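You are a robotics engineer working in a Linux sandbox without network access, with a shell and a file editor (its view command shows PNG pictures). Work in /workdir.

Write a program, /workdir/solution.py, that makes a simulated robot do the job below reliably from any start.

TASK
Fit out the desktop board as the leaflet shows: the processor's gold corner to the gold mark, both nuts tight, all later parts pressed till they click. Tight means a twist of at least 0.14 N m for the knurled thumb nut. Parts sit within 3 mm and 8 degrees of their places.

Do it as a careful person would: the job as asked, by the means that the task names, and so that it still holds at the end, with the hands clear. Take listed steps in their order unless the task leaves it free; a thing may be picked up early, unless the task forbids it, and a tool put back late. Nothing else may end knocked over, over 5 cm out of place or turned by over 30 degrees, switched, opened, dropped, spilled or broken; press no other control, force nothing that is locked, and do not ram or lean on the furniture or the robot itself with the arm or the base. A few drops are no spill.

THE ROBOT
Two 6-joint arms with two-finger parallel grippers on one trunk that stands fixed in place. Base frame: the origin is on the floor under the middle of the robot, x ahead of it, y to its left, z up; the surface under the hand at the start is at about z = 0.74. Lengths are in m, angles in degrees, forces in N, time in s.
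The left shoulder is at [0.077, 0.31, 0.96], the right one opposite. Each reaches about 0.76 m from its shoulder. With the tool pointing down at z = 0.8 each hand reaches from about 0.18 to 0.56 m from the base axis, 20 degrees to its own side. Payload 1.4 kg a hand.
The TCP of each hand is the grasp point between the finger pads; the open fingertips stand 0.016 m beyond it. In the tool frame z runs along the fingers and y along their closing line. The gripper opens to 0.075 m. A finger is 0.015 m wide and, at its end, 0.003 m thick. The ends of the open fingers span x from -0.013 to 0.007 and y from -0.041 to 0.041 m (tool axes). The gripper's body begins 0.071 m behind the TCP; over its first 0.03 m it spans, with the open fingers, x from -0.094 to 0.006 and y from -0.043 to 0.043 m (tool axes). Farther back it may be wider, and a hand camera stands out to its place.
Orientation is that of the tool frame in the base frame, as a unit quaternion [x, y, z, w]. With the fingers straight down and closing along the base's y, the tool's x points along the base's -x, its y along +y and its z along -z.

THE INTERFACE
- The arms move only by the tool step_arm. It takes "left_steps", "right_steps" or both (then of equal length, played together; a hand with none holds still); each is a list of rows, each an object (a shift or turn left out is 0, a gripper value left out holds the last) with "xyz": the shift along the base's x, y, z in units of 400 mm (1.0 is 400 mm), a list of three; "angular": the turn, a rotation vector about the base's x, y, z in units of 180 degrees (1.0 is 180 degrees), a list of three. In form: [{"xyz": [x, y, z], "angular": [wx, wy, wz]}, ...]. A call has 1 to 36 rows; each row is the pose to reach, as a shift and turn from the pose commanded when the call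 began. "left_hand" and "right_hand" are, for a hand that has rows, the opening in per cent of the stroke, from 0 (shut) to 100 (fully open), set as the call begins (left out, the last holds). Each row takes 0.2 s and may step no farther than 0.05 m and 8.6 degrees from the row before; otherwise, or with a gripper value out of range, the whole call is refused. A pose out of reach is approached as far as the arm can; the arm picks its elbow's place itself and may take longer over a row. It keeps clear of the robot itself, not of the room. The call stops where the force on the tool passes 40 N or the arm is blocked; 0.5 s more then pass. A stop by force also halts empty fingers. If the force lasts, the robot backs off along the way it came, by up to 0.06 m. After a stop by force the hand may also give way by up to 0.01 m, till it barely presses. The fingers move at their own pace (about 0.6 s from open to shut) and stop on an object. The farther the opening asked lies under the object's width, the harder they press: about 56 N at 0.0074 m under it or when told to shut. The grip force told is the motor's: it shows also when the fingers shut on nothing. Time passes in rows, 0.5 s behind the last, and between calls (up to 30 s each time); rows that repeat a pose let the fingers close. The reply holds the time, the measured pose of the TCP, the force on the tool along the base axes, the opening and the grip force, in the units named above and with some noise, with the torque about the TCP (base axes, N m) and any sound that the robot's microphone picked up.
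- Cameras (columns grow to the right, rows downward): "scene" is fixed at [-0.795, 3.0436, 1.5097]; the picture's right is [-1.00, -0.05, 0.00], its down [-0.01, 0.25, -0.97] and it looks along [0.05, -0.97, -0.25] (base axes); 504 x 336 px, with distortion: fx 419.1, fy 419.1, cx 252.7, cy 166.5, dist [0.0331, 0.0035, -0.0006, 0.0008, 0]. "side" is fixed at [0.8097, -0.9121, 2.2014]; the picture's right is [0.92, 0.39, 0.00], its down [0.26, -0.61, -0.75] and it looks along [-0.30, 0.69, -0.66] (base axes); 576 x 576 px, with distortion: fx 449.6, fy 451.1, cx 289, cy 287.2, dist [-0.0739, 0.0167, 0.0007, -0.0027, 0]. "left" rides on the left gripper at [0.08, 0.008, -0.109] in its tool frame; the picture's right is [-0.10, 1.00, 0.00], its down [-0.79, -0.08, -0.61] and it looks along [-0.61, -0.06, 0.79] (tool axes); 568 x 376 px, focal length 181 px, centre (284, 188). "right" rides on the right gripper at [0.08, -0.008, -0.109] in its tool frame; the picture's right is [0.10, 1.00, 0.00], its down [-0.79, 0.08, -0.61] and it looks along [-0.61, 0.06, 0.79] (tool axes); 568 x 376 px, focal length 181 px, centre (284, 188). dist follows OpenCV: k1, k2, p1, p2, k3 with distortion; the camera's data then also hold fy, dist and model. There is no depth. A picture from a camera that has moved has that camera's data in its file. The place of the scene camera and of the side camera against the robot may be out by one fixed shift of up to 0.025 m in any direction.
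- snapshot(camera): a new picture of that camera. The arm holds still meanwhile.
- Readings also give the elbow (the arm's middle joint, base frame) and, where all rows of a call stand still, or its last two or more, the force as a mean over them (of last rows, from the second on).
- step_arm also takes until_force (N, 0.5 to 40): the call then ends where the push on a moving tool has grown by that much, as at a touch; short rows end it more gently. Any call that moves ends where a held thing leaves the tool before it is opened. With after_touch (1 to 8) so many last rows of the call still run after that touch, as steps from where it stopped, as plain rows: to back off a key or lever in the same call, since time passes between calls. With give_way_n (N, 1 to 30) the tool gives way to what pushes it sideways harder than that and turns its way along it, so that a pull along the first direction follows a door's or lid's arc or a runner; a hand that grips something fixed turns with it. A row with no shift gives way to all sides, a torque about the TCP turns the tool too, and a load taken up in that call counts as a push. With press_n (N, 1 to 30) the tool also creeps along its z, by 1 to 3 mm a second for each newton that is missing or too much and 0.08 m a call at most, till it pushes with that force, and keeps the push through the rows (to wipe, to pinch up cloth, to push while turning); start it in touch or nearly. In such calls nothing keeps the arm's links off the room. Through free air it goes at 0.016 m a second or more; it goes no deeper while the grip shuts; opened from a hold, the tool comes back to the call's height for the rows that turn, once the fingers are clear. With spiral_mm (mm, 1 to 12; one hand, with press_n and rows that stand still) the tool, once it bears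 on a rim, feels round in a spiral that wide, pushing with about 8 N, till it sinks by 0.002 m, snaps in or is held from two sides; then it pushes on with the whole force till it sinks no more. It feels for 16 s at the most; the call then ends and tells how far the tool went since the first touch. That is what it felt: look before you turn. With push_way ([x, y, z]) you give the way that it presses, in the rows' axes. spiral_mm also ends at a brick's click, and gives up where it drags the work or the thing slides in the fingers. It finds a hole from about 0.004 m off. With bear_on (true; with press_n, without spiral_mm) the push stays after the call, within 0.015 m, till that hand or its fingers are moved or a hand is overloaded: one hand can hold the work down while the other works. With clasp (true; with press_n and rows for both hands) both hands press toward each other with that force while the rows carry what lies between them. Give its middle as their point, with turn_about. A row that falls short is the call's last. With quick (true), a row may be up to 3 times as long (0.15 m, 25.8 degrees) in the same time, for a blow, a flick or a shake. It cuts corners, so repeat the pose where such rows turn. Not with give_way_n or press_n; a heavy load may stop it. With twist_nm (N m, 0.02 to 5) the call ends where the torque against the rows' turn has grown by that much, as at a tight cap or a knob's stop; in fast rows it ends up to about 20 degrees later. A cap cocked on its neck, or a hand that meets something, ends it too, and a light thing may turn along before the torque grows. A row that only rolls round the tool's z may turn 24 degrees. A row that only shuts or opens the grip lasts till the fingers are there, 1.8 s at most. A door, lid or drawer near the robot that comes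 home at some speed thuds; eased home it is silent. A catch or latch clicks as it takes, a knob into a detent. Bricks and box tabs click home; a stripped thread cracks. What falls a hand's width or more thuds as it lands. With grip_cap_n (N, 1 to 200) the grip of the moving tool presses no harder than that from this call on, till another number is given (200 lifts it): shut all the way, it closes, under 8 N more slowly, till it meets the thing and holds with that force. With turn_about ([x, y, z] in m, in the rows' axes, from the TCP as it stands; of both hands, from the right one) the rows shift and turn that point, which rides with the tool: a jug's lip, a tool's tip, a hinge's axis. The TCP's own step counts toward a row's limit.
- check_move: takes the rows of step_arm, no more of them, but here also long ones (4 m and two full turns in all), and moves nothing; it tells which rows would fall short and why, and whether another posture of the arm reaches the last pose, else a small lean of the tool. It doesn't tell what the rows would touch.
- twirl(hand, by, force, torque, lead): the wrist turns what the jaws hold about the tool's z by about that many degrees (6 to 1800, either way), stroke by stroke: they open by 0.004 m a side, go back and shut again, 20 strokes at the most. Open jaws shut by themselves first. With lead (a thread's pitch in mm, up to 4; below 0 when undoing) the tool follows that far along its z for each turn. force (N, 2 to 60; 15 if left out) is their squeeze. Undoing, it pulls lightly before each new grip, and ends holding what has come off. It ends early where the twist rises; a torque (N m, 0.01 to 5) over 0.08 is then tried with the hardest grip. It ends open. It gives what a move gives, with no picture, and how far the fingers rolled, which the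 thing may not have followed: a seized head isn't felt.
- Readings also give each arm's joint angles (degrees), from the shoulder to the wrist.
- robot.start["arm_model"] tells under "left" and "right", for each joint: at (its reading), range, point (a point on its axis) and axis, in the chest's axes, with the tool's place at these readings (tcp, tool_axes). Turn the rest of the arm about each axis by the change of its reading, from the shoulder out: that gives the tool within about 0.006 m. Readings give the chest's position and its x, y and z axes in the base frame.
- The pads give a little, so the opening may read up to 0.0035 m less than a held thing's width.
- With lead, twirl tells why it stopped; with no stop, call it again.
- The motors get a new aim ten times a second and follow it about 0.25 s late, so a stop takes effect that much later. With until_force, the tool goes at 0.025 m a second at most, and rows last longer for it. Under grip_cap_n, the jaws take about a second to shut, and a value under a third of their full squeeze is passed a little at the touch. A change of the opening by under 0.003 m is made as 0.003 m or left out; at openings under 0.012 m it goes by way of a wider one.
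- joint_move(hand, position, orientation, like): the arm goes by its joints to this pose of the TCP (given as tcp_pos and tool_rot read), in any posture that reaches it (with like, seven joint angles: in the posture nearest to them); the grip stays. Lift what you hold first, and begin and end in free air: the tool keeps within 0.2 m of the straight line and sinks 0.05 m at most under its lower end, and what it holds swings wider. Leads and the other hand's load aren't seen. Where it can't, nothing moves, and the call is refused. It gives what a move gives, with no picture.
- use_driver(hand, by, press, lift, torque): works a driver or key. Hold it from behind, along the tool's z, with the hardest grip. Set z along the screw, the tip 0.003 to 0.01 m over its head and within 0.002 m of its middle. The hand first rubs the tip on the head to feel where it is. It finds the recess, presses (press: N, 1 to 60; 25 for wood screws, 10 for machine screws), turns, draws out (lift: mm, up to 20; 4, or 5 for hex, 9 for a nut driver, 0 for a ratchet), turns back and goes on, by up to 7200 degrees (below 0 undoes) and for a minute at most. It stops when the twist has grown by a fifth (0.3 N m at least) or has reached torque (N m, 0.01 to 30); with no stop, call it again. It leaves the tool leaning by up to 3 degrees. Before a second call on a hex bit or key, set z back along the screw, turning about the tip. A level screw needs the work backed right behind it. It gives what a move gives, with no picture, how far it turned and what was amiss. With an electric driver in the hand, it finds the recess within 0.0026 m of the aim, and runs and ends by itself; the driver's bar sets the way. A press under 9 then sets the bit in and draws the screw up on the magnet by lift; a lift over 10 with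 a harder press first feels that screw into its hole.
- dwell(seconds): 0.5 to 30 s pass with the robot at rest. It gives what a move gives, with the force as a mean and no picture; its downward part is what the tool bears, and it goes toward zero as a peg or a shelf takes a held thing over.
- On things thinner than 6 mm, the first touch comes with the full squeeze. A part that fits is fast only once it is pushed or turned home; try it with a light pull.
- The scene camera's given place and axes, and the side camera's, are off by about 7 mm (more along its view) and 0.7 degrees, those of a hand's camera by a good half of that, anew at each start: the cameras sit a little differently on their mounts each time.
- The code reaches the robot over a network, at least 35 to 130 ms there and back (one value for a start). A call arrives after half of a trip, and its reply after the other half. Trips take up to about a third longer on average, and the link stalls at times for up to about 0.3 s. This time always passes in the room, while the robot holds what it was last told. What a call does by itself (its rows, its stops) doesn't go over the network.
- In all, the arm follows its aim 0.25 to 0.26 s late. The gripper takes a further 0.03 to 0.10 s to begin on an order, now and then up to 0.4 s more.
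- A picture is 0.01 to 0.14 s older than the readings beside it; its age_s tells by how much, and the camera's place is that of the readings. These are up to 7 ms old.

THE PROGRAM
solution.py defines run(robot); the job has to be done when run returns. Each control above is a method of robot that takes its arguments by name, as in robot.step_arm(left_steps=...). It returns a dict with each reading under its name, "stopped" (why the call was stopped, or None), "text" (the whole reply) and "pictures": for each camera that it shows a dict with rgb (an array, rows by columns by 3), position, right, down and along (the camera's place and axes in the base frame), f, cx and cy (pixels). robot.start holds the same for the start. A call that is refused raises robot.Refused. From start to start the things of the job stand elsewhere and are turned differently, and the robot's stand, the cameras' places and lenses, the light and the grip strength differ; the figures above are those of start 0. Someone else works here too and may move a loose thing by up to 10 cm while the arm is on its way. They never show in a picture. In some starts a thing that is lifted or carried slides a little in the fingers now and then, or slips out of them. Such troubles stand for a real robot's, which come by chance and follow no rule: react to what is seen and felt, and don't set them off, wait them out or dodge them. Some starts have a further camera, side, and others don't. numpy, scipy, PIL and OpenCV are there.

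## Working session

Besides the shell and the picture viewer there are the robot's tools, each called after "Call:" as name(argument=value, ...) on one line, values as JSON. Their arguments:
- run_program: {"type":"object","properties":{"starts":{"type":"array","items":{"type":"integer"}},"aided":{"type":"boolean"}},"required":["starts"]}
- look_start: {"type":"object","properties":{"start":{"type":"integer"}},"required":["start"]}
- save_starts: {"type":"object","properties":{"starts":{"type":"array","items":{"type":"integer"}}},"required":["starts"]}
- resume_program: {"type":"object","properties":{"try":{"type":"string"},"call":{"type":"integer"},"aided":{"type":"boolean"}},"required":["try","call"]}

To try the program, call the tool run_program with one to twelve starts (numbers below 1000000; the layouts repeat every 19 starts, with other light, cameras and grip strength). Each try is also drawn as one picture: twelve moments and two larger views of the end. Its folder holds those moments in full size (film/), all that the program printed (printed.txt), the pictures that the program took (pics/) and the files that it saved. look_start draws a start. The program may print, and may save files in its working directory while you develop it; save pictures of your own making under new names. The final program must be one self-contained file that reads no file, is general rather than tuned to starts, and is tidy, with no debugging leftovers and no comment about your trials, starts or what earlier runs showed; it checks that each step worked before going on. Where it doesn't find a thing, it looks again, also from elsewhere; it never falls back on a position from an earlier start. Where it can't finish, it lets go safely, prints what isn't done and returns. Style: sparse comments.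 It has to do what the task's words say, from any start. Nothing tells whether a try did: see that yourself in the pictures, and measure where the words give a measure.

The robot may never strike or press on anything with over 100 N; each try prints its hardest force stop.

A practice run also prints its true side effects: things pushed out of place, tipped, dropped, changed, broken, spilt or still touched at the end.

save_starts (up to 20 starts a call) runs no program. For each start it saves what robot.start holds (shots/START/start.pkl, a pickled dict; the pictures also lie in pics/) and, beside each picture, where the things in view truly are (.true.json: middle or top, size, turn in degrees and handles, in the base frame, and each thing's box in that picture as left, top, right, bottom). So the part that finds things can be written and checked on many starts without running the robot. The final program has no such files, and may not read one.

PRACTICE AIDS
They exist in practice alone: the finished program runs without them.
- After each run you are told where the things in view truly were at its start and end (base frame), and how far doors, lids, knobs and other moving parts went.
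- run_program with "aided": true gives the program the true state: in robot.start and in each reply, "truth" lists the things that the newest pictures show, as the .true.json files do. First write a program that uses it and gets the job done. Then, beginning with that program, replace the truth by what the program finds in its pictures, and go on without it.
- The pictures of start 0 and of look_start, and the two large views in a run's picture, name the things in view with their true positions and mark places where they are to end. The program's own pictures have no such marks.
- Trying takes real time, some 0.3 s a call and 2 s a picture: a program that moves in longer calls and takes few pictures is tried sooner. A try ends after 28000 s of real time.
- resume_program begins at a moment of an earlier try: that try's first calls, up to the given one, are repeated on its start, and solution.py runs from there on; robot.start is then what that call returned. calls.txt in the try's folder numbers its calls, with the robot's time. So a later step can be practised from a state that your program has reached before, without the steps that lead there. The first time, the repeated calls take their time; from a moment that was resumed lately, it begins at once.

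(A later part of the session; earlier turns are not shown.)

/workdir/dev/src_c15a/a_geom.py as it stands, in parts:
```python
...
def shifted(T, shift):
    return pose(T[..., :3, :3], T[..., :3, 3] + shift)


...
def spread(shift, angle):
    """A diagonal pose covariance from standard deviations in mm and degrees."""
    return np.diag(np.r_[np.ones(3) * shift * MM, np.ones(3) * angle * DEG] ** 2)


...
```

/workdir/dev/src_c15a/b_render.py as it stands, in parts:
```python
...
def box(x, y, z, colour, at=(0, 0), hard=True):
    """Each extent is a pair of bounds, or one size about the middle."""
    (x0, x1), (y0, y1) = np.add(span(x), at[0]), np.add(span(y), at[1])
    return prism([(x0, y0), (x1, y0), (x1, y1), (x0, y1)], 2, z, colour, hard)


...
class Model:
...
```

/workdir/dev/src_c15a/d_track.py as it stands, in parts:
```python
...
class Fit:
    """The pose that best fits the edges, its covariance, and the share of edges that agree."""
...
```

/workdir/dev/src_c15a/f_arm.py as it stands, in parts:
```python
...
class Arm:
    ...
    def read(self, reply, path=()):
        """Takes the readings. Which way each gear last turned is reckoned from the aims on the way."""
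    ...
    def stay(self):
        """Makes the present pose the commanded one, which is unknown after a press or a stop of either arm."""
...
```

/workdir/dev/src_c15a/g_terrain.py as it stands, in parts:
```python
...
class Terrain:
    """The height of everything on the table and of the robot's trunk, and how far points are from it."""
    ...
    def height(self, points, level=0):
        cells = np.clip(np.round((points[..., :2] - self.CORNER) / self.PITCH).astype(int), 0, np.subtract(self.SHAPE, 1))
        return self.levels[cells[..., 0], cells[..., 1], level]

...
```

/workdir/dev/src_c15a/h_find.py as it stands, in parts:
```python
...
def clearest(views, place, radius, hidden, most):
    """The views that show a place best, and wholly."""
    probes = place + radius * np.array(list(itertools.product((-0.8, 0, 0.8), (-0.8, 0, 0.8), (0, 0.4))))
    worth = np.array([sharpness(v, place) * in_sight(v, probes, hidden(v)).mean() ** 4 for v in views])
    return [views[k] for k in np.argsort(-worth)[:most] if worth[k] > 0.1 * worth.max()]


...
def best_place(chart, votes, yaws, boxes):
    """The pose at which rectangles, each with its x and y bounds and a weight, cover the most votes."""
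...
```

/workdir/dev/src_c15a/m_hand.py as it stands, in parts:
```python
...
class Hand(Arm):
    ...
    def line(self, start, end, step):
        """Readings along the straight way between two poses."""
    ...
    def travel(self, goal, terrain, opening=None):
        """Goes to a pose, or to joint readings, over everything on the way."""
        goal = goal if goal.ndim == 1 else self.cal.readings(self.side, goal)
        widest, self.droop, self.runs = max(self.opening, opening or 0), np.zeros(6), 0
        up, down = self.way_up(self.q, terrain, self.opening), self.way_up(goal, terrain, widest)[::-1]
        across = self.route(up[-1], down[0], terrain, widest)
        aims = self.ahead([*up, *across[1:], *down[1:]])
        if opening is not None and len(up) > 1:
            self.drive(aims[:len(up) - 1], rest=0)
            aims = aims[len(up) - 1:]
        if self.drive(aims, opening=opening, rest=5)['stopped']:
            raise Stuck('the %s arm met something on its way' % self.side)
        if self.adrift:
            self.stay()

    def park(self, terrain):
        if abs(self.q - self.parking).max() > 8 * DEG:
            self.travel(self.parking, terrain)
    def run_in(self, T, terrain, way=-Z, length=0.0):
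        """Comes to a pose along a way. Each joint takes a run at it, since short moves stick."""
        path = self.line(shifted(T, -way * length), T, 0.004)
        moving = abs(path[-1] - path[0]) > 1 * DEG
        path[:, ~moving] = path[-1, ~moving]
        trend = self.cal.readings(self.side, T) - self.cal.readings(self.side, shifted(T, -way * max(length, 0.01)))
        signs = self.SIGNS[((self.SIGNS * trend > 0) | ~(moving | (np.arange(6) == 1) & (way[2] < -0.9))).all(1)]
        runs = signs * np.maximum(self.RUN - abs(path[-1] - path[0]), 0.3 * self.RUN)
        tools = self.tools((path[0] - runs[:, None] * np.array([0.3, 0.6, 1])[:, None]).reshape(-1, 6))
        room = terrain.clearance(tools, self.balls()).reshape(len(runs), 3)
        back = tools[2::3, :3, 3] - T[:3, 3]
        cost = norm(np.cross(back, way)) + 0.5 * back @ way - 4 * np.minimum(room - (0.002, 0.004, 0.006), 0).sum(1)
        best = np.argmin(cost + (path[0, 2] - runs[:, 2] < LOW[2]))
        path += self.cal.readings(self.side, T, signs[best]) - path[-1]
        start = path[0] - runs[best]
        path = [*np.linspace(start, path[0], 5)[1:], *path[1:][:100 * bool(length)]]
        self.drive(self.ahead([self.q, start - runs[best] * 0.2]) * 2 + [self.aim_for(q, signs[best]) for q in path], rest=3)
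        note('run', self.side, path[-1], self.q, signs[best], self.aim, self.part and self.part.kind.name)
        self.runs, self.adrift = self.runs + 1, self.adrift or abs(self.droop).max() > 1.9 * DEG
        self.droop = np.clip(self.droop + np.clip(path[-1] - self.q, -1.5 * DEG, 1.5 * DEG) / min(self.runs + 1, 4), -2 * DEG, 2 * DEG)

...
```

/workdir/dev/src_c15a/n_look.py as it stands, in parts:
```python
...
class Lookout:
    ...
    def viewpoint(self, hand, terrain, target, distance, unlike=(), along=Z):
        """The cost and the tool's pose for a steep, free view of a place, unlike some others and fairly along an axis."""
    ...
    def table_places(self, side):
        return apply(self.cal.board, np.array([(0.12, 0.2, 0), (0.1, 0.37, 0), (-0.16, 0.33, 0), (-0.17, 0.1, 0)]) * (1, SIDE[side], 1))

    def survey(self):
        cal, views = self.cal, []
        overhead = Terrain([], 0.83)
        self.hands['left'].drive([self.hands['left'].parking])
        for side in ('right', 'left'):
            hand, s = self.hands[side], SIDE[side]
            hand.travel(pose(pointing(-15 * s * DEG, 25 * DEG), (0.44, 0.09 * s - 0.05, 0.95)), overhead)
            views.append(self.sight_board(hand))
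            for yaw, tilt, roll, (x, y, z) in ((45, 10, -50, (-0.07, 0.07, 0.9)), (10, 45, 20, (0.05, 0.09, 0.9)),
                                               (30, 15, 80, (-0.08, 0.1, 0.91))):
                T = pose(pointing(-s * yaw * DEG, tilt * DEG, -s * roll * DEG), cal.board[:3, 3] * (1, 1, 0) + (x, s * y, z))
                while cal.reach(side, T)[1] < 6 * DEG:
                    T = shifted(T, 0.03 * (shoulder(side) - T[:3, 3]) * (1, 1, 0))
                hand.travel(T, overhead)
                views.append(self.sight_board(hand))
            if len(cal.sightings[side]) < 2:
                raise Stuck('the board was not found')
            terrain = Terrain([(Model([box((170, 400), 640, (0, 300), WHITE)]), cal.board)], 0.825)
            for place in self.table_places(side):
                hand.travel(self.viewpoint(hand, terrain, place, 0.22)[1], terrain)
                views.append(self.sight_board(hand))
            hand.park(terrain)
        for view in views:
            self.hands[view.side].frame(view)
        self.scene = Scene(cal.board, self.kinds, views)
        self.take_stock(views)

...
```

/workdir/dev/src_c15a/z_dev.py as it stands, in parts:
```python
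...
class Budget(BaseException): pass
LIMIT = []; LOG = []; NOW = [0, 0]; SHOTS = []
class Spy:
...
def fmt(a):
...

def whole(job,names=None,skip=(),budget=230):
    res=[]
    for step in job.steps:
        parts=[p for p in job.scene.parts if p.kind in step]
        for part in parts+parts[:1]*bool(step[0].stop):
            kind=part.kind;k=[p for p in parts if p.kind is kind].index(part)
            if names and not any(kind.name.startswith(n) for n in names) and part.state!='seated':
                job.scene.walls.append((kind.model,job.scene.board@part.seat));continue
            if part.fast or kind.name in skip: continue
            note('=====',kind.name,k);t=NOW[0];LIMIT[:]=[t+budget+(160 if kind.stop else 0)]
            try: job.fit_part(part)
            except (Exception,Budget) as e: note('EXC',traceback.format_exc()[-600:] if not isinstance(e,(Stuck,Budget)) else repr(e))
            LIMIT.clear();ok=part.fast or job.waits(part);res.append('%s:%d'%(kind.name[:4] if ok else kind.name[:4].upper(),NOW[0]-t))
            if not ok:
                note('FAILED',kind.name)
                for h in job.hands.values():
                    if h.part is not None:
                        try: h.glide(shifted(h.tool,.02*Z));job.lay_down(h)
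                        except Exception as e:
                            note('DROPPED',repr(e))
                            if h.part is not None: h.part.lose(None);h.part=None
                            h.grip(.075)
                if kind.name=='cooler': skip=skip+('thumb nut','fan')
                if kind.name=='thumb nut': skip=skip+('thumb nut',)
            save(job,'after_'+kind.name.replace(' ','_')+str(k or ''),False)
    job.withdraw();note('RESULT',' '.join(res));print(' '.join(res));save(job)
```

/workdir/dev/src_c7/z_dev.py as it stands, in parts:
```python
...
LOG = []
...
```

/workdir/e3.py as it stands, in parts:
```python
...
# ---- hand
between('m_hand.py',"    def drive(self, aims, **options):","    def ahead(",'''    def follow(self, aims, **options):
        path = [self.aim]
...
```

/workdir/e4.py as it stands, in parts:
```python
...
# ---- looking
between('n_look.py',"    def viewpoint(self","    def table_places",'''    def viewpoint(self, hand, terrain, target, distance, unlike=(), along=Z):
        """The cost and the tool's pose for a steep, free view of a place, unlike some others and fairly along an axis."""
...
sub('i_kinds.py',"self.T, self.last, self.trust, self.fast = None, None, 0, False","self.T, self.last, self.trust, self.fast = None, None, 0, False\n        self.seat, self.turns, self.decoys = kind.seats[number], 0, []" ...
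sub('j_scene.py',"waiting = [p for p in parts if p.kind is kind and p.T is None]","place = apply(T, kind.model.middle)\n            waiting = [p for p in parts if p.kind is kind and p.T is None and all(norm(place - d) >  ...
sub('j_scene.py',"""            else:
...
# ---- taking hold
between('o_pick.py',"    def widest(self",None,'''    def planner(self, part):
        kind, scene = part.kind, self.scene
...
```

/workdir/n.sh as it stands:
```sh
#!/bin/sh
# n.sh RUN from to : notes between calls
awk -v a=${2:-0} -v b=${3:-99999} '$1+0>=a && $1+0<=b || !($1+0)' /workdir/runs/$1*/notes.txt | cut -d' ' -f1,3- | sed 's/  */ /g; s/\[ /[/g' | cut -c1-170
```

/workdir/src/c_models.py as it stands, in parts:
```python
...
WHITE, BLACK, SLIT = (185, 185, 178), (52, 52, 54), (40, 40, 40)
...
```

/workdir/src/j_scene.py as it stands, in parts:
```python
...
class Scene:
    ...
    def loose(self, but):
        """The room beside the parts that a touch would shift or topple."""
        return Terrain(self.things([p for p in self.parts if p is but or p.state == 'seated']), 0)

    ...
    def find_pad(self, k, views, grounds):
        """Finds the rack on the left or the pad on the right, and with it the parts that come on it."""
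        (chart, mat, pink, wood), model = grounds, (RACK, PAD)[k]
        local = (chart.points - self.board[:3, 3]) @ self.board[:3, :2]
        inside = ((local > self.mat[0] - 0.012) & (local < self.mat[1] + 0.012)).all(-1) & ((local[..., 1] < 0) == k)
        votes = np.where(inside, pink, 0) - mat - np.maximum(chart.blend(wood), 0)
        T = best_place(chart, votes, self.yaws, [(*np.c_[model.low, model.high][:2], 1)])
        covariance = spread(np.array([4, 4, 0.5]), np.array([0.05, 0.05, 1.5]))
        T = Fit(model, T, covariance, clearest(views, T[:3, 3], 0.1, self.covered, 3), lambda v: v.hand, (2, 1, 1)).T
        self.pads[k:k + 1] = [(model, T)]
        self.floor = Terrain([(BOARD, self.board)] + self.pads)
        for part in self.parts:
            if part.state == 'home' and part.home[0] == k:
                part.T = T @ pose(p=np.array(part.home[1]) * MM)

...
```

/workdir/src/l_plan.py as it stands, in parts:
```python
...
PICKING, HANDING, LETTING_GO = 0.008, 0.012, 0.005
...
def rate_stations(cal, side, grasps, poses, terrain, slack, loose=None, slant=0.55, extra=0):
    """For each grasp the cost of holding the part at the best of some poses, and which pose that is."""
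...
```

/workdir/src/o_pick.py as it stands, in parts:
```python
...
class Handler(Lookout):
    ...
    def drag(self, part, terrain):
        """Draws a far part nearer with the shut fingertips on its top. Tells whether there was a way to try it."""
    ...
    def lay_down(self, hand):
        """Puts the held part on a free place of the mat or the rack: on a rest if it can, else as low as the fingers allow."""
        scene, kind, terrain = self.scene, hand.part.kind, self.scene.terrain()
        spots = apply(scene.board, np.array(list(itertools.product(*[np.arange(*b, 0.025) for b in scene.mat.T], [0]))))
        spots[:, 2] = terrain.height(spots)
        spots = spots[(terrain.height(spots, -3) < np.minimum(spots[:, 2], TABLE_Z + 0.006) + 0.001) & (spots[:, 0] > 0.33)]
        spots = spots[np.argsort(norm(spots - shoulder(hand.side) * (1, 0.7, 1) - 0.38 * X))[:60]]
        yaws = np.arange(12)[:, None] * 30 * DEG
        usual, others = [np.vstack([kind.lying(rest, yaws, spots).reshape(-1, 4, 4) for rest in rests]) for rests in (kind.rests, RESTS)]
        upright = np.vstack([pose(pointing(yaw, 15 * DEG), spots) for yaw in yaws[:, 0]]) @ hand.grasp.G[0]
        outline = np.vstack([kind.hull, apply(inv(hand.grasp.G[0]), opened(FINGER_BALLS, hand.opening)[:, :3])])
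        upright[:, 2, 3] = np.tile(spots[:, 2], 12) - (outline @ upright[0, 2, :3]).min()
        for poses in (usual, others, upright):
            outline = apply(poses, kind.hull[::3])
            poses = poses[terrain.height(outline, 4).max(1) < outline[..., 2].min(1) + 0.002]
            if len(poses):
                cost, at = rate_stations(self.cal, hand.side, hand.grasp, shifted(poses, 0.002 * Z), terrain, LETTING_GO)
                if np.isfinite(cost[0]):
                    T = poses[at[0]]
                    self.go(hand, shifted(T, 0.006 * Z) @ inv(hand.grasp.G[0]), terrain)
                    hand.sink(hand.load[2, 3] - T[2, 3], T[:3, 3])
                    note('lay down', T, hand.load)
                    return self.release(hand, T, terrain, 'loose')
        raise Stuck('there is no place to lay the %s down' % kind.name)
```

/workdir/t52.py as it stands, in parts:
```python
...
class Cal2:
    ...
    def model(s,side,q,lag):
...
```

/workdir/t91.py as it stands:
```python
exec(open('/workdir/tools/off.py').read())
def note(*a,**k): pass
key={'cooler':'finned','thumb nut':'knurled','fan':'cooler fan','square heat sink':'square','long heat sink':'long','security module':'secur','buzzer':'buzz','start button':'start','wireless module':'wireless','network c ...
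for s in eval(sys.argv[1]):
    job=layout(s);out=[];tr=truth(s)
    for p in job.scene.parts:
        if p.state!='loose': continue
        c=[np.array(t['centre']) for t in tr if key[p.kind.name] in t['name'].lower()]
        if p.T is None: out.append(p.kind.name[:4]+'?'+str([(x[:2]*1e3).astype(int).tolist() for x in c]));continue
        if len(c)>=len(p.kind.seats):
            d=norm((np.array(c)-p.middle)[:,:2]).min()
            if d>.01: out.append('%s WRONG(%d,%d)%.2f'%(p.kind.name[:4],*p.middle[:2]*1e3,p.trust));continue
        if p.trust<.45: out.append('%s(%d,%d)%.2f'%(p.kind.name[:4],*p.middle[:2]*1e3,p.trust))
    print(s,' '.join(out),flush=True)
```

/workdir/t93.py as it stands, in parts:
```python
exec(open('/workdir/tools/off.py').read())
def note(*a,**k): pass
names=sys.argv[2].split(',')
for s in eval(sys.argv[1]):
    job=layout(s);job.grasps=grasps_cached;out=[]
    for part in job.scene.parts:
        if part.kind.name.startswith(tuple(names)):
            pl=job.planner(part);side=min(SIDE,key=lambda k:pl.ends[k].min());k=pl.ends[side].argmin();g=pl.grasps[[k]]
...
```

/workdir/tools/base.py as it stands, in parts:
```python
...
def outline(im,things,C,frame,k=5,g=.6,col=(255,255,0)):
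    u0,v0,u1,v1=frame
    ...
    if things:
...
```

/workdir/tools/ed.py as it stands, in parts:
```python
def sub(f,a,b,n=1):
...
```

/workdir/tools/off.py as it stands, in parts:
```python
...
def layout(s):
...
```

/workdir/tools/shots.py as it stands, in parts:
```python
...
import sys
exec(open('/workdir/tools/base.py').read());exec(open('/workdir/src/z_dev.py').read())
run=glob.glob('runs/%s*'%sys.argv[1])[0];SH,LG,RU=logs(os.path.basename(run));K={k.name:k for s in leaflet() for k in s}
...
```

```bash
cd /workdir && cat tools/pk.py | head -20; ./n.sh 037_start44 1200 1290 | cut -c1-170 | head -60
```

```text
# pk.py RUN from to : pecks in short
import sys,glob,re
run=glob.glob('/workdir/runs/%s*'%sys.argv[1])[0];a,b=int(sys.argv[2]),int(sys.argv[3]);most=int(sys.argv[4]) if len(sys.argv)>4 else 5;k=0;ih=''
c=lambda t:re.sub(r' +',' ',t).replace('[ ','[').replace(' ]',']').replace('. ',' ').replace('.]',']').replace('mm','')
for l in open(run+'/notes.txt'):
    m=re.match(r'(\d+) \d+s (.*)',l)
    if not m or not a<=int(m[1])<=b: continue
    t=c(m[2])
    if t.startswith('in hand'): ih=t[8:]
    if t.startswith(('pick','hand over')): print(m[1],t[:170]);k=0
    if t.startswith('peck'):
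        k+=1
        if k<=most: print(' ',m[1],re.sub(r'^peck \[[^]]*\] ','',t).rsplit(' [',1)[0],'ih',ih)
1200 saved after_clock_cell cpu 329
1200 ===== stick drive 0
1203 board 0.85 368 [0.5 1.7 0.7 0.1 -0.2 0.2]
1203 examine stick drive ((1.15 0.93 1)) at[425 -307 754] z[-0. 0.01 1. ] y[-0. 1. -0.01]
1203 plan 4.57 False
1203 pick stick drive right at[425 -311 769] z[-0. 0.25 -0.97] y[-1. -0. -0.] 22.0mm 38.0mm 8.4mm
1206 board 0.66 289 [1.1 -0.5 0.2 0.1 -0. -0.1]
1206 again 1.00/0.87/1.0 [-0.5 -3.2 0.5 0.2 0.2 -0.2]
1207 arrive [2.6 -4.1 2.2]mm
1209 board 0.69 300 [0.8 -0.1 1.1 -0. -0. -0.1]
1209 again 1.02/0.87/1.0 [-0.5 -1.8 0.7 0.1 0.2 -0.2]
1210 arrive [-0. -6.8 0.4]mm
1212 board 0.71 307 [0.6 -0. 0.8 -0. -0.1 -0. ]
1212 again 0.97/0.87/1.0 [-0.5 -2.1 0.8 0.1 0.1 -0.1]
1213 arrive [0.1 -0.8 1.3]mm
1214 shut 21.1mm [22.]mm 57
1216 in hand 0.93/0.88/1.0 [0.4 0.1 0.9 0.1 -0.1 0.2]
1216 next [0.92] 0.92 False
1217 watch at[418 -45 849] z[0.42 -0.7 -0.58] y[0.25 -0.52 0.81]
1219 board 0.79 344 [0.7 0.1 1.3 0.2 0. 0.1]
1219 board 0.78 341 [0.6 0.1 1.2 0.1 0. 0.1]
1220 board 0.74 321 [0.8 -2.1 1.9 -0.2 -0.2 -0. ]
1220 in hand 0.89/0.79/1.0 [0.2 0.1 0.8 -0.2 -0.1 0. ]
1220 in hand 0.89/0.79/1.0 [0.2 0.1 0.8 -0.2 -0.1 0. ]
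1221 line up [5.7 1.2]mm 2.2mm
1222 line up [6.1 1.7]mm 4.1mm
1223 line up [6.1 1.8]mm 6.5mm
1224 line up [5.1 1.2]mm 7.1mm
1225 line up [4.6 1.2]mm 7.6mm
1226 line up [4.9 2.4]mm 10.7mm
1227 line up [5.3 2.9]mm 10.9mm
1228 line up [5.2 2. ]mm 9.3mm
1229 line up [5.5 2.2]mm 9.3mm
1230 line up [5.6 2.6]mm 10.4mm
1234 board 0.78 338 [0. -1.4 -0.2 0.2 0.3 -0. ]
1235 board 0.72 313 [0.9 -2. 1.6 -0.3 -0.1 -0. ]
1235 in hand 0.90/0.81/1.0 [0.3 -0. 0.4 -0. 0.3 -0.1]
1235 in hand 0.90/0.81/1.0 [0.3 -0. 0.4 -0. 0.3 -0.1]
1235 peck [0. 0. 0.]mm 9.3mm [12.3 3.8 8.8 -0.4 -2.1 0.3] [7.7 2.9 12.4]
1238 line up [5.2 2.3]mm 10.4mm
1239 line up [5.3 1.3]mm 10.2mm
1240 line up [6.4 2. ]mm 9.2mm
1241 line up [3.9 3.1]mm 9.0mm
1242 line up [4.9 2. ]mm 11.3mm
1243 line up [4.8 1.9]mm 9.5mm
1244 line up [5.6 1.9]mm 9.7mm
1245 line up [6. 2.4]mm 11.0mm
1246 line up [5.1 2.4]mm 9.5mm
1247 line up [6.3 1.6]mm 9.4mm
1251 board 0.81 351 [-0.4 -1.4 -0.8 0.2 0.4 0.1]
1252 board 0.69 302 [1.3 -1.6 1.6 -0.2 -0.2 0. ]
1252 in hand 0.91/0.81/1.0 [0.4 0.1 0.6 -0.7 0.4 -0. ]
1252 in hand 0.91/0.81/1.0 [0.4 0.1 0.6 -0.7 0.4 -0. ]
1252 peck [0. 0. 0.]mm 9.2mm [13.2 3.6 8.6 -0.1 -1.7 -0. ] [7.3 4.6 12.9]
1255 line up [6. 2.2]mm 10.3mm
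1256 line up [5.2 2.1]mm 9.7mm
1257 line up [5.8 2. ]mm 10.9mm
1258 line up [5.6 2.3]mm 10.5mm
1259 line up [5.8 1.8]mm 9.7mm
1260 line up [5.9 2. ]mm 10.9mm
```

```bash
cd /workdir && grep -h "SLIP\|left the" runs/03[2-7]_*/notes.txt | cut -c1-140 | head -30; for r in runs/037*; do echo $r $(grep -c "" $r/notes.txt) $(grep -i "someone\|slip\|moved" $r/printed.txt $r/*.txt 2>/dev/null | grep -v notes.txt | head -2 | cut -c1-200); done; ls runs/037_start44 | head -30
```

```text
2387 3374s !! stopped in row 4 (right hand): the held thing left the tool
2538 3684s !! heard: pop | stopped in row 5 (left hand): the held thing left the tool
2539 3684s SLIP video card at[660 -55 790] z[-0.1  -0.01  0.99] y[-0.06  1.   -0.  ]
347 577s SLIP cooler at[ 599 -162  757] z[0.   0.12 0.99] y[ 0.12  0.99 -0.12]
1390 2666s !! stopped in row 29 (left hand): the held thing left the tool
1391 2667s SLIP clock cell at[536  50 796] z[-0.02 -0.07  1.  ] y[ 0.03 -1.   -0.07]
2319 4806s !! heard: thud | stopped in row 2 (left hand): the held thing left the tool
2325 4824s SLIP buzzer at[388 -28 907] z[ 0.   -0.92 -0.38] y[-0.43  0.34 -0.83]
770 1960s !! stopped in row 18 (left hand): the held thing left the tool
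771 1960s SLIP long heat sink at[481  90 826] z[-0.1   0.04  0.99] y[ 0.99 -0.06  0.1 ]
1814 4122s !! stopped in row 3 (left hand): the held thing left the tool
1904 4370s !! heard: thud, thud, thud, thud | stopped in row 7 (left hand): the held thing left the tool
1905 4371s SLIP security module at[405 -93 917] z[ 0.51  0.77 -0.38] y[-0.79  0.59  0.16]
runs/037_start38 2176
runs/037_start39 2150
runs/037_start40 3048
runs/037_start43 2083
runs/037_start44 2269
runs/037_start47 1479
runs/037_start48 2533
runs/037_start49 2803
after_cooler.pkl
after_processor.pkl
after_socket_frame.pkl
calls.txt
film.png
notes.txt
printed.txt
runs.pkl
solution.py
```

```bash
cd /workdir && cat > /tmp/e.py <<'E'
exec(open('/workdir/tools/ed.py').read())
sub('m_hand.py',"""        path = self.line(shifted(T, -way * length), T, 0.004)
        moving""","""        if self.adrift:
            self.stay()
            self.droop, self.runs = np.zeros(6), 0
        path = self.line(shifted(T, -way * length), T, 0.004)
        moving""")
sub('j_scene.py',"""        T = best_place(chart, votes, self.yaws, [(*np.c_[model.low, model.high][:2], 1)])
        covariance = spread(np.array([4, 4, 0.5]), np.array([0.05, 0.05, 1.5]))
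        T = Fit(model, T, covariance, clearest(views, T[:3, 3], 0.1, self.covered, 3), lambda v: v.hand, (2, 1, 1)).T
""","""        guesses = [best_place(chart, votes, self.yaws, [(*np.c_[model.low, model.high][:2], 1)])] + [T for _, T in self.pads[k:k + 1]]
        covariance = spread(np.array([4, 4, 0.5]), np.array([0.05, 0.05, 1.5]))
        clear = clearest(views, guesses[-1][:3, 3], 0.1, self.covered, 3)
        T = max((Fit(model, T, covariance, clear, lambda v: v.hand, (2, 1, 1)) for T in guesses), key=lambda f: f.share * f.count).T
""")
sub('o_pick.py',"""            poses = poses[terrain.height(outline, 4).max(1) < outline[..., 2].min(1) + 0.002]
            if len(poses):
                cost, at = rate_stations(self.cal, hand.side, hand.grasp, shifted(poses, 0.002 * Z), terrain, LETTING_GO)
""","""            poses = poses[(terrain.height(outline, 4).max(1) < outline[..., 2].min(1) + 0.002) & (loose.height(outline, 7).max(1) == 0)]
            if len(poses):
                cost, at = rate_stations(self.cal, hand.side, hand.grasp, shifted(poses, 0.002 * Z), terrain, LETTING_GO, loose)
""")
sub('o_pick.py',"""        scene, kind, terrain = self.scene, hand.part.kind, self.scene.terrain()
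        spots""","""        scene, kind, terrain, loose = self.scene, hand.part.kind, self.scene.terrain(), self.scene.loose(hand.part)
        spots""")
sub('n_look.py',"np.array([(0.12, 0.2, 0), (0.1, 0.37, 0), (-0.16, 0.33, 0), (-0.17, 0.1, 0)])","np.array([(0.12, 0.2, 0), (0.2, 0.3, 0), (0.08, 0.37, 0), (-0.16, 0.33, 0), (-0.17, 0.1, 0)])")
sub('n_look.py',"box((170, 400), 640, (0, 300), WHITE)","box((160, 400), 640, (0, 300), WHITE)")
sub('z_dev.py',"            if part.fast or kind.name in skip: continue\n","            if part.fast or kind.name in skip or time.time()>BEGAN+minutes*60: continue\n")
sub('z_dev.py',"budget=230):","budget=210,minutes=85):")
sub('z_dev.py',"LIMIT = []; LOG","BEGAN = time.time(); LIMIT = []; LOG")
E
python3 /tmp/e.py; cat > t94.py <<'E'
exec(open('/workdir/tools/off.py').read())
for s in (2,11,7):
    job=layout(s);cal=job.cal
    terrain = Terrain([(Model([box((160, 400), 640, (0, 300), WHITE)]), cal.board)], 0.825)
    for side,hand in job.hands.items():
        print(s,side,[fmt(job.viewpoint(hand,terrain,p,.22))[:28] for p in job.table_places(side)][:3])
E
python3 t94.py; ./mk.sh x9.py
```

```text
2 left ['(3.74 at[560 153 855] z[ 0.0', '(4.32 at[736 345 901] z[ 0.7', '(3.60 at[587 315 851] z[ 0.4']
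2 right ['(3.71 at[ 585 -209  866] z[ ', '(3.85 at[ 698 -385  870] z[ ', '(3.59 at[ 552 -348  861] z[ ']
11 left ['(3.99 at[675 131 878] z[ 0.4', '(4.82 at[751 273 899] z[ 0.7', '(3.79 at[693 372 885] z[ 0.5']
11 right ['(4.24 at[ 694 -264  869] z[ ', '(4.71 at[ 768 -372  896] z[ ', '(3.85 at[ 673 -442  867] z[ ']
7 left ['(3.80 at[596  66 868] z[ 0.3', '(4.32 at[736 239 904] z[ 0.7', '(3.59 at[585 233 853] z[ 0.3']
7 right ['(3.72 at[ 577 -366  869] z[ ', '(3.84 at[ 687 -476  879] z[ ', '(3.61 at[ 558 -503  863] z[ ']
```

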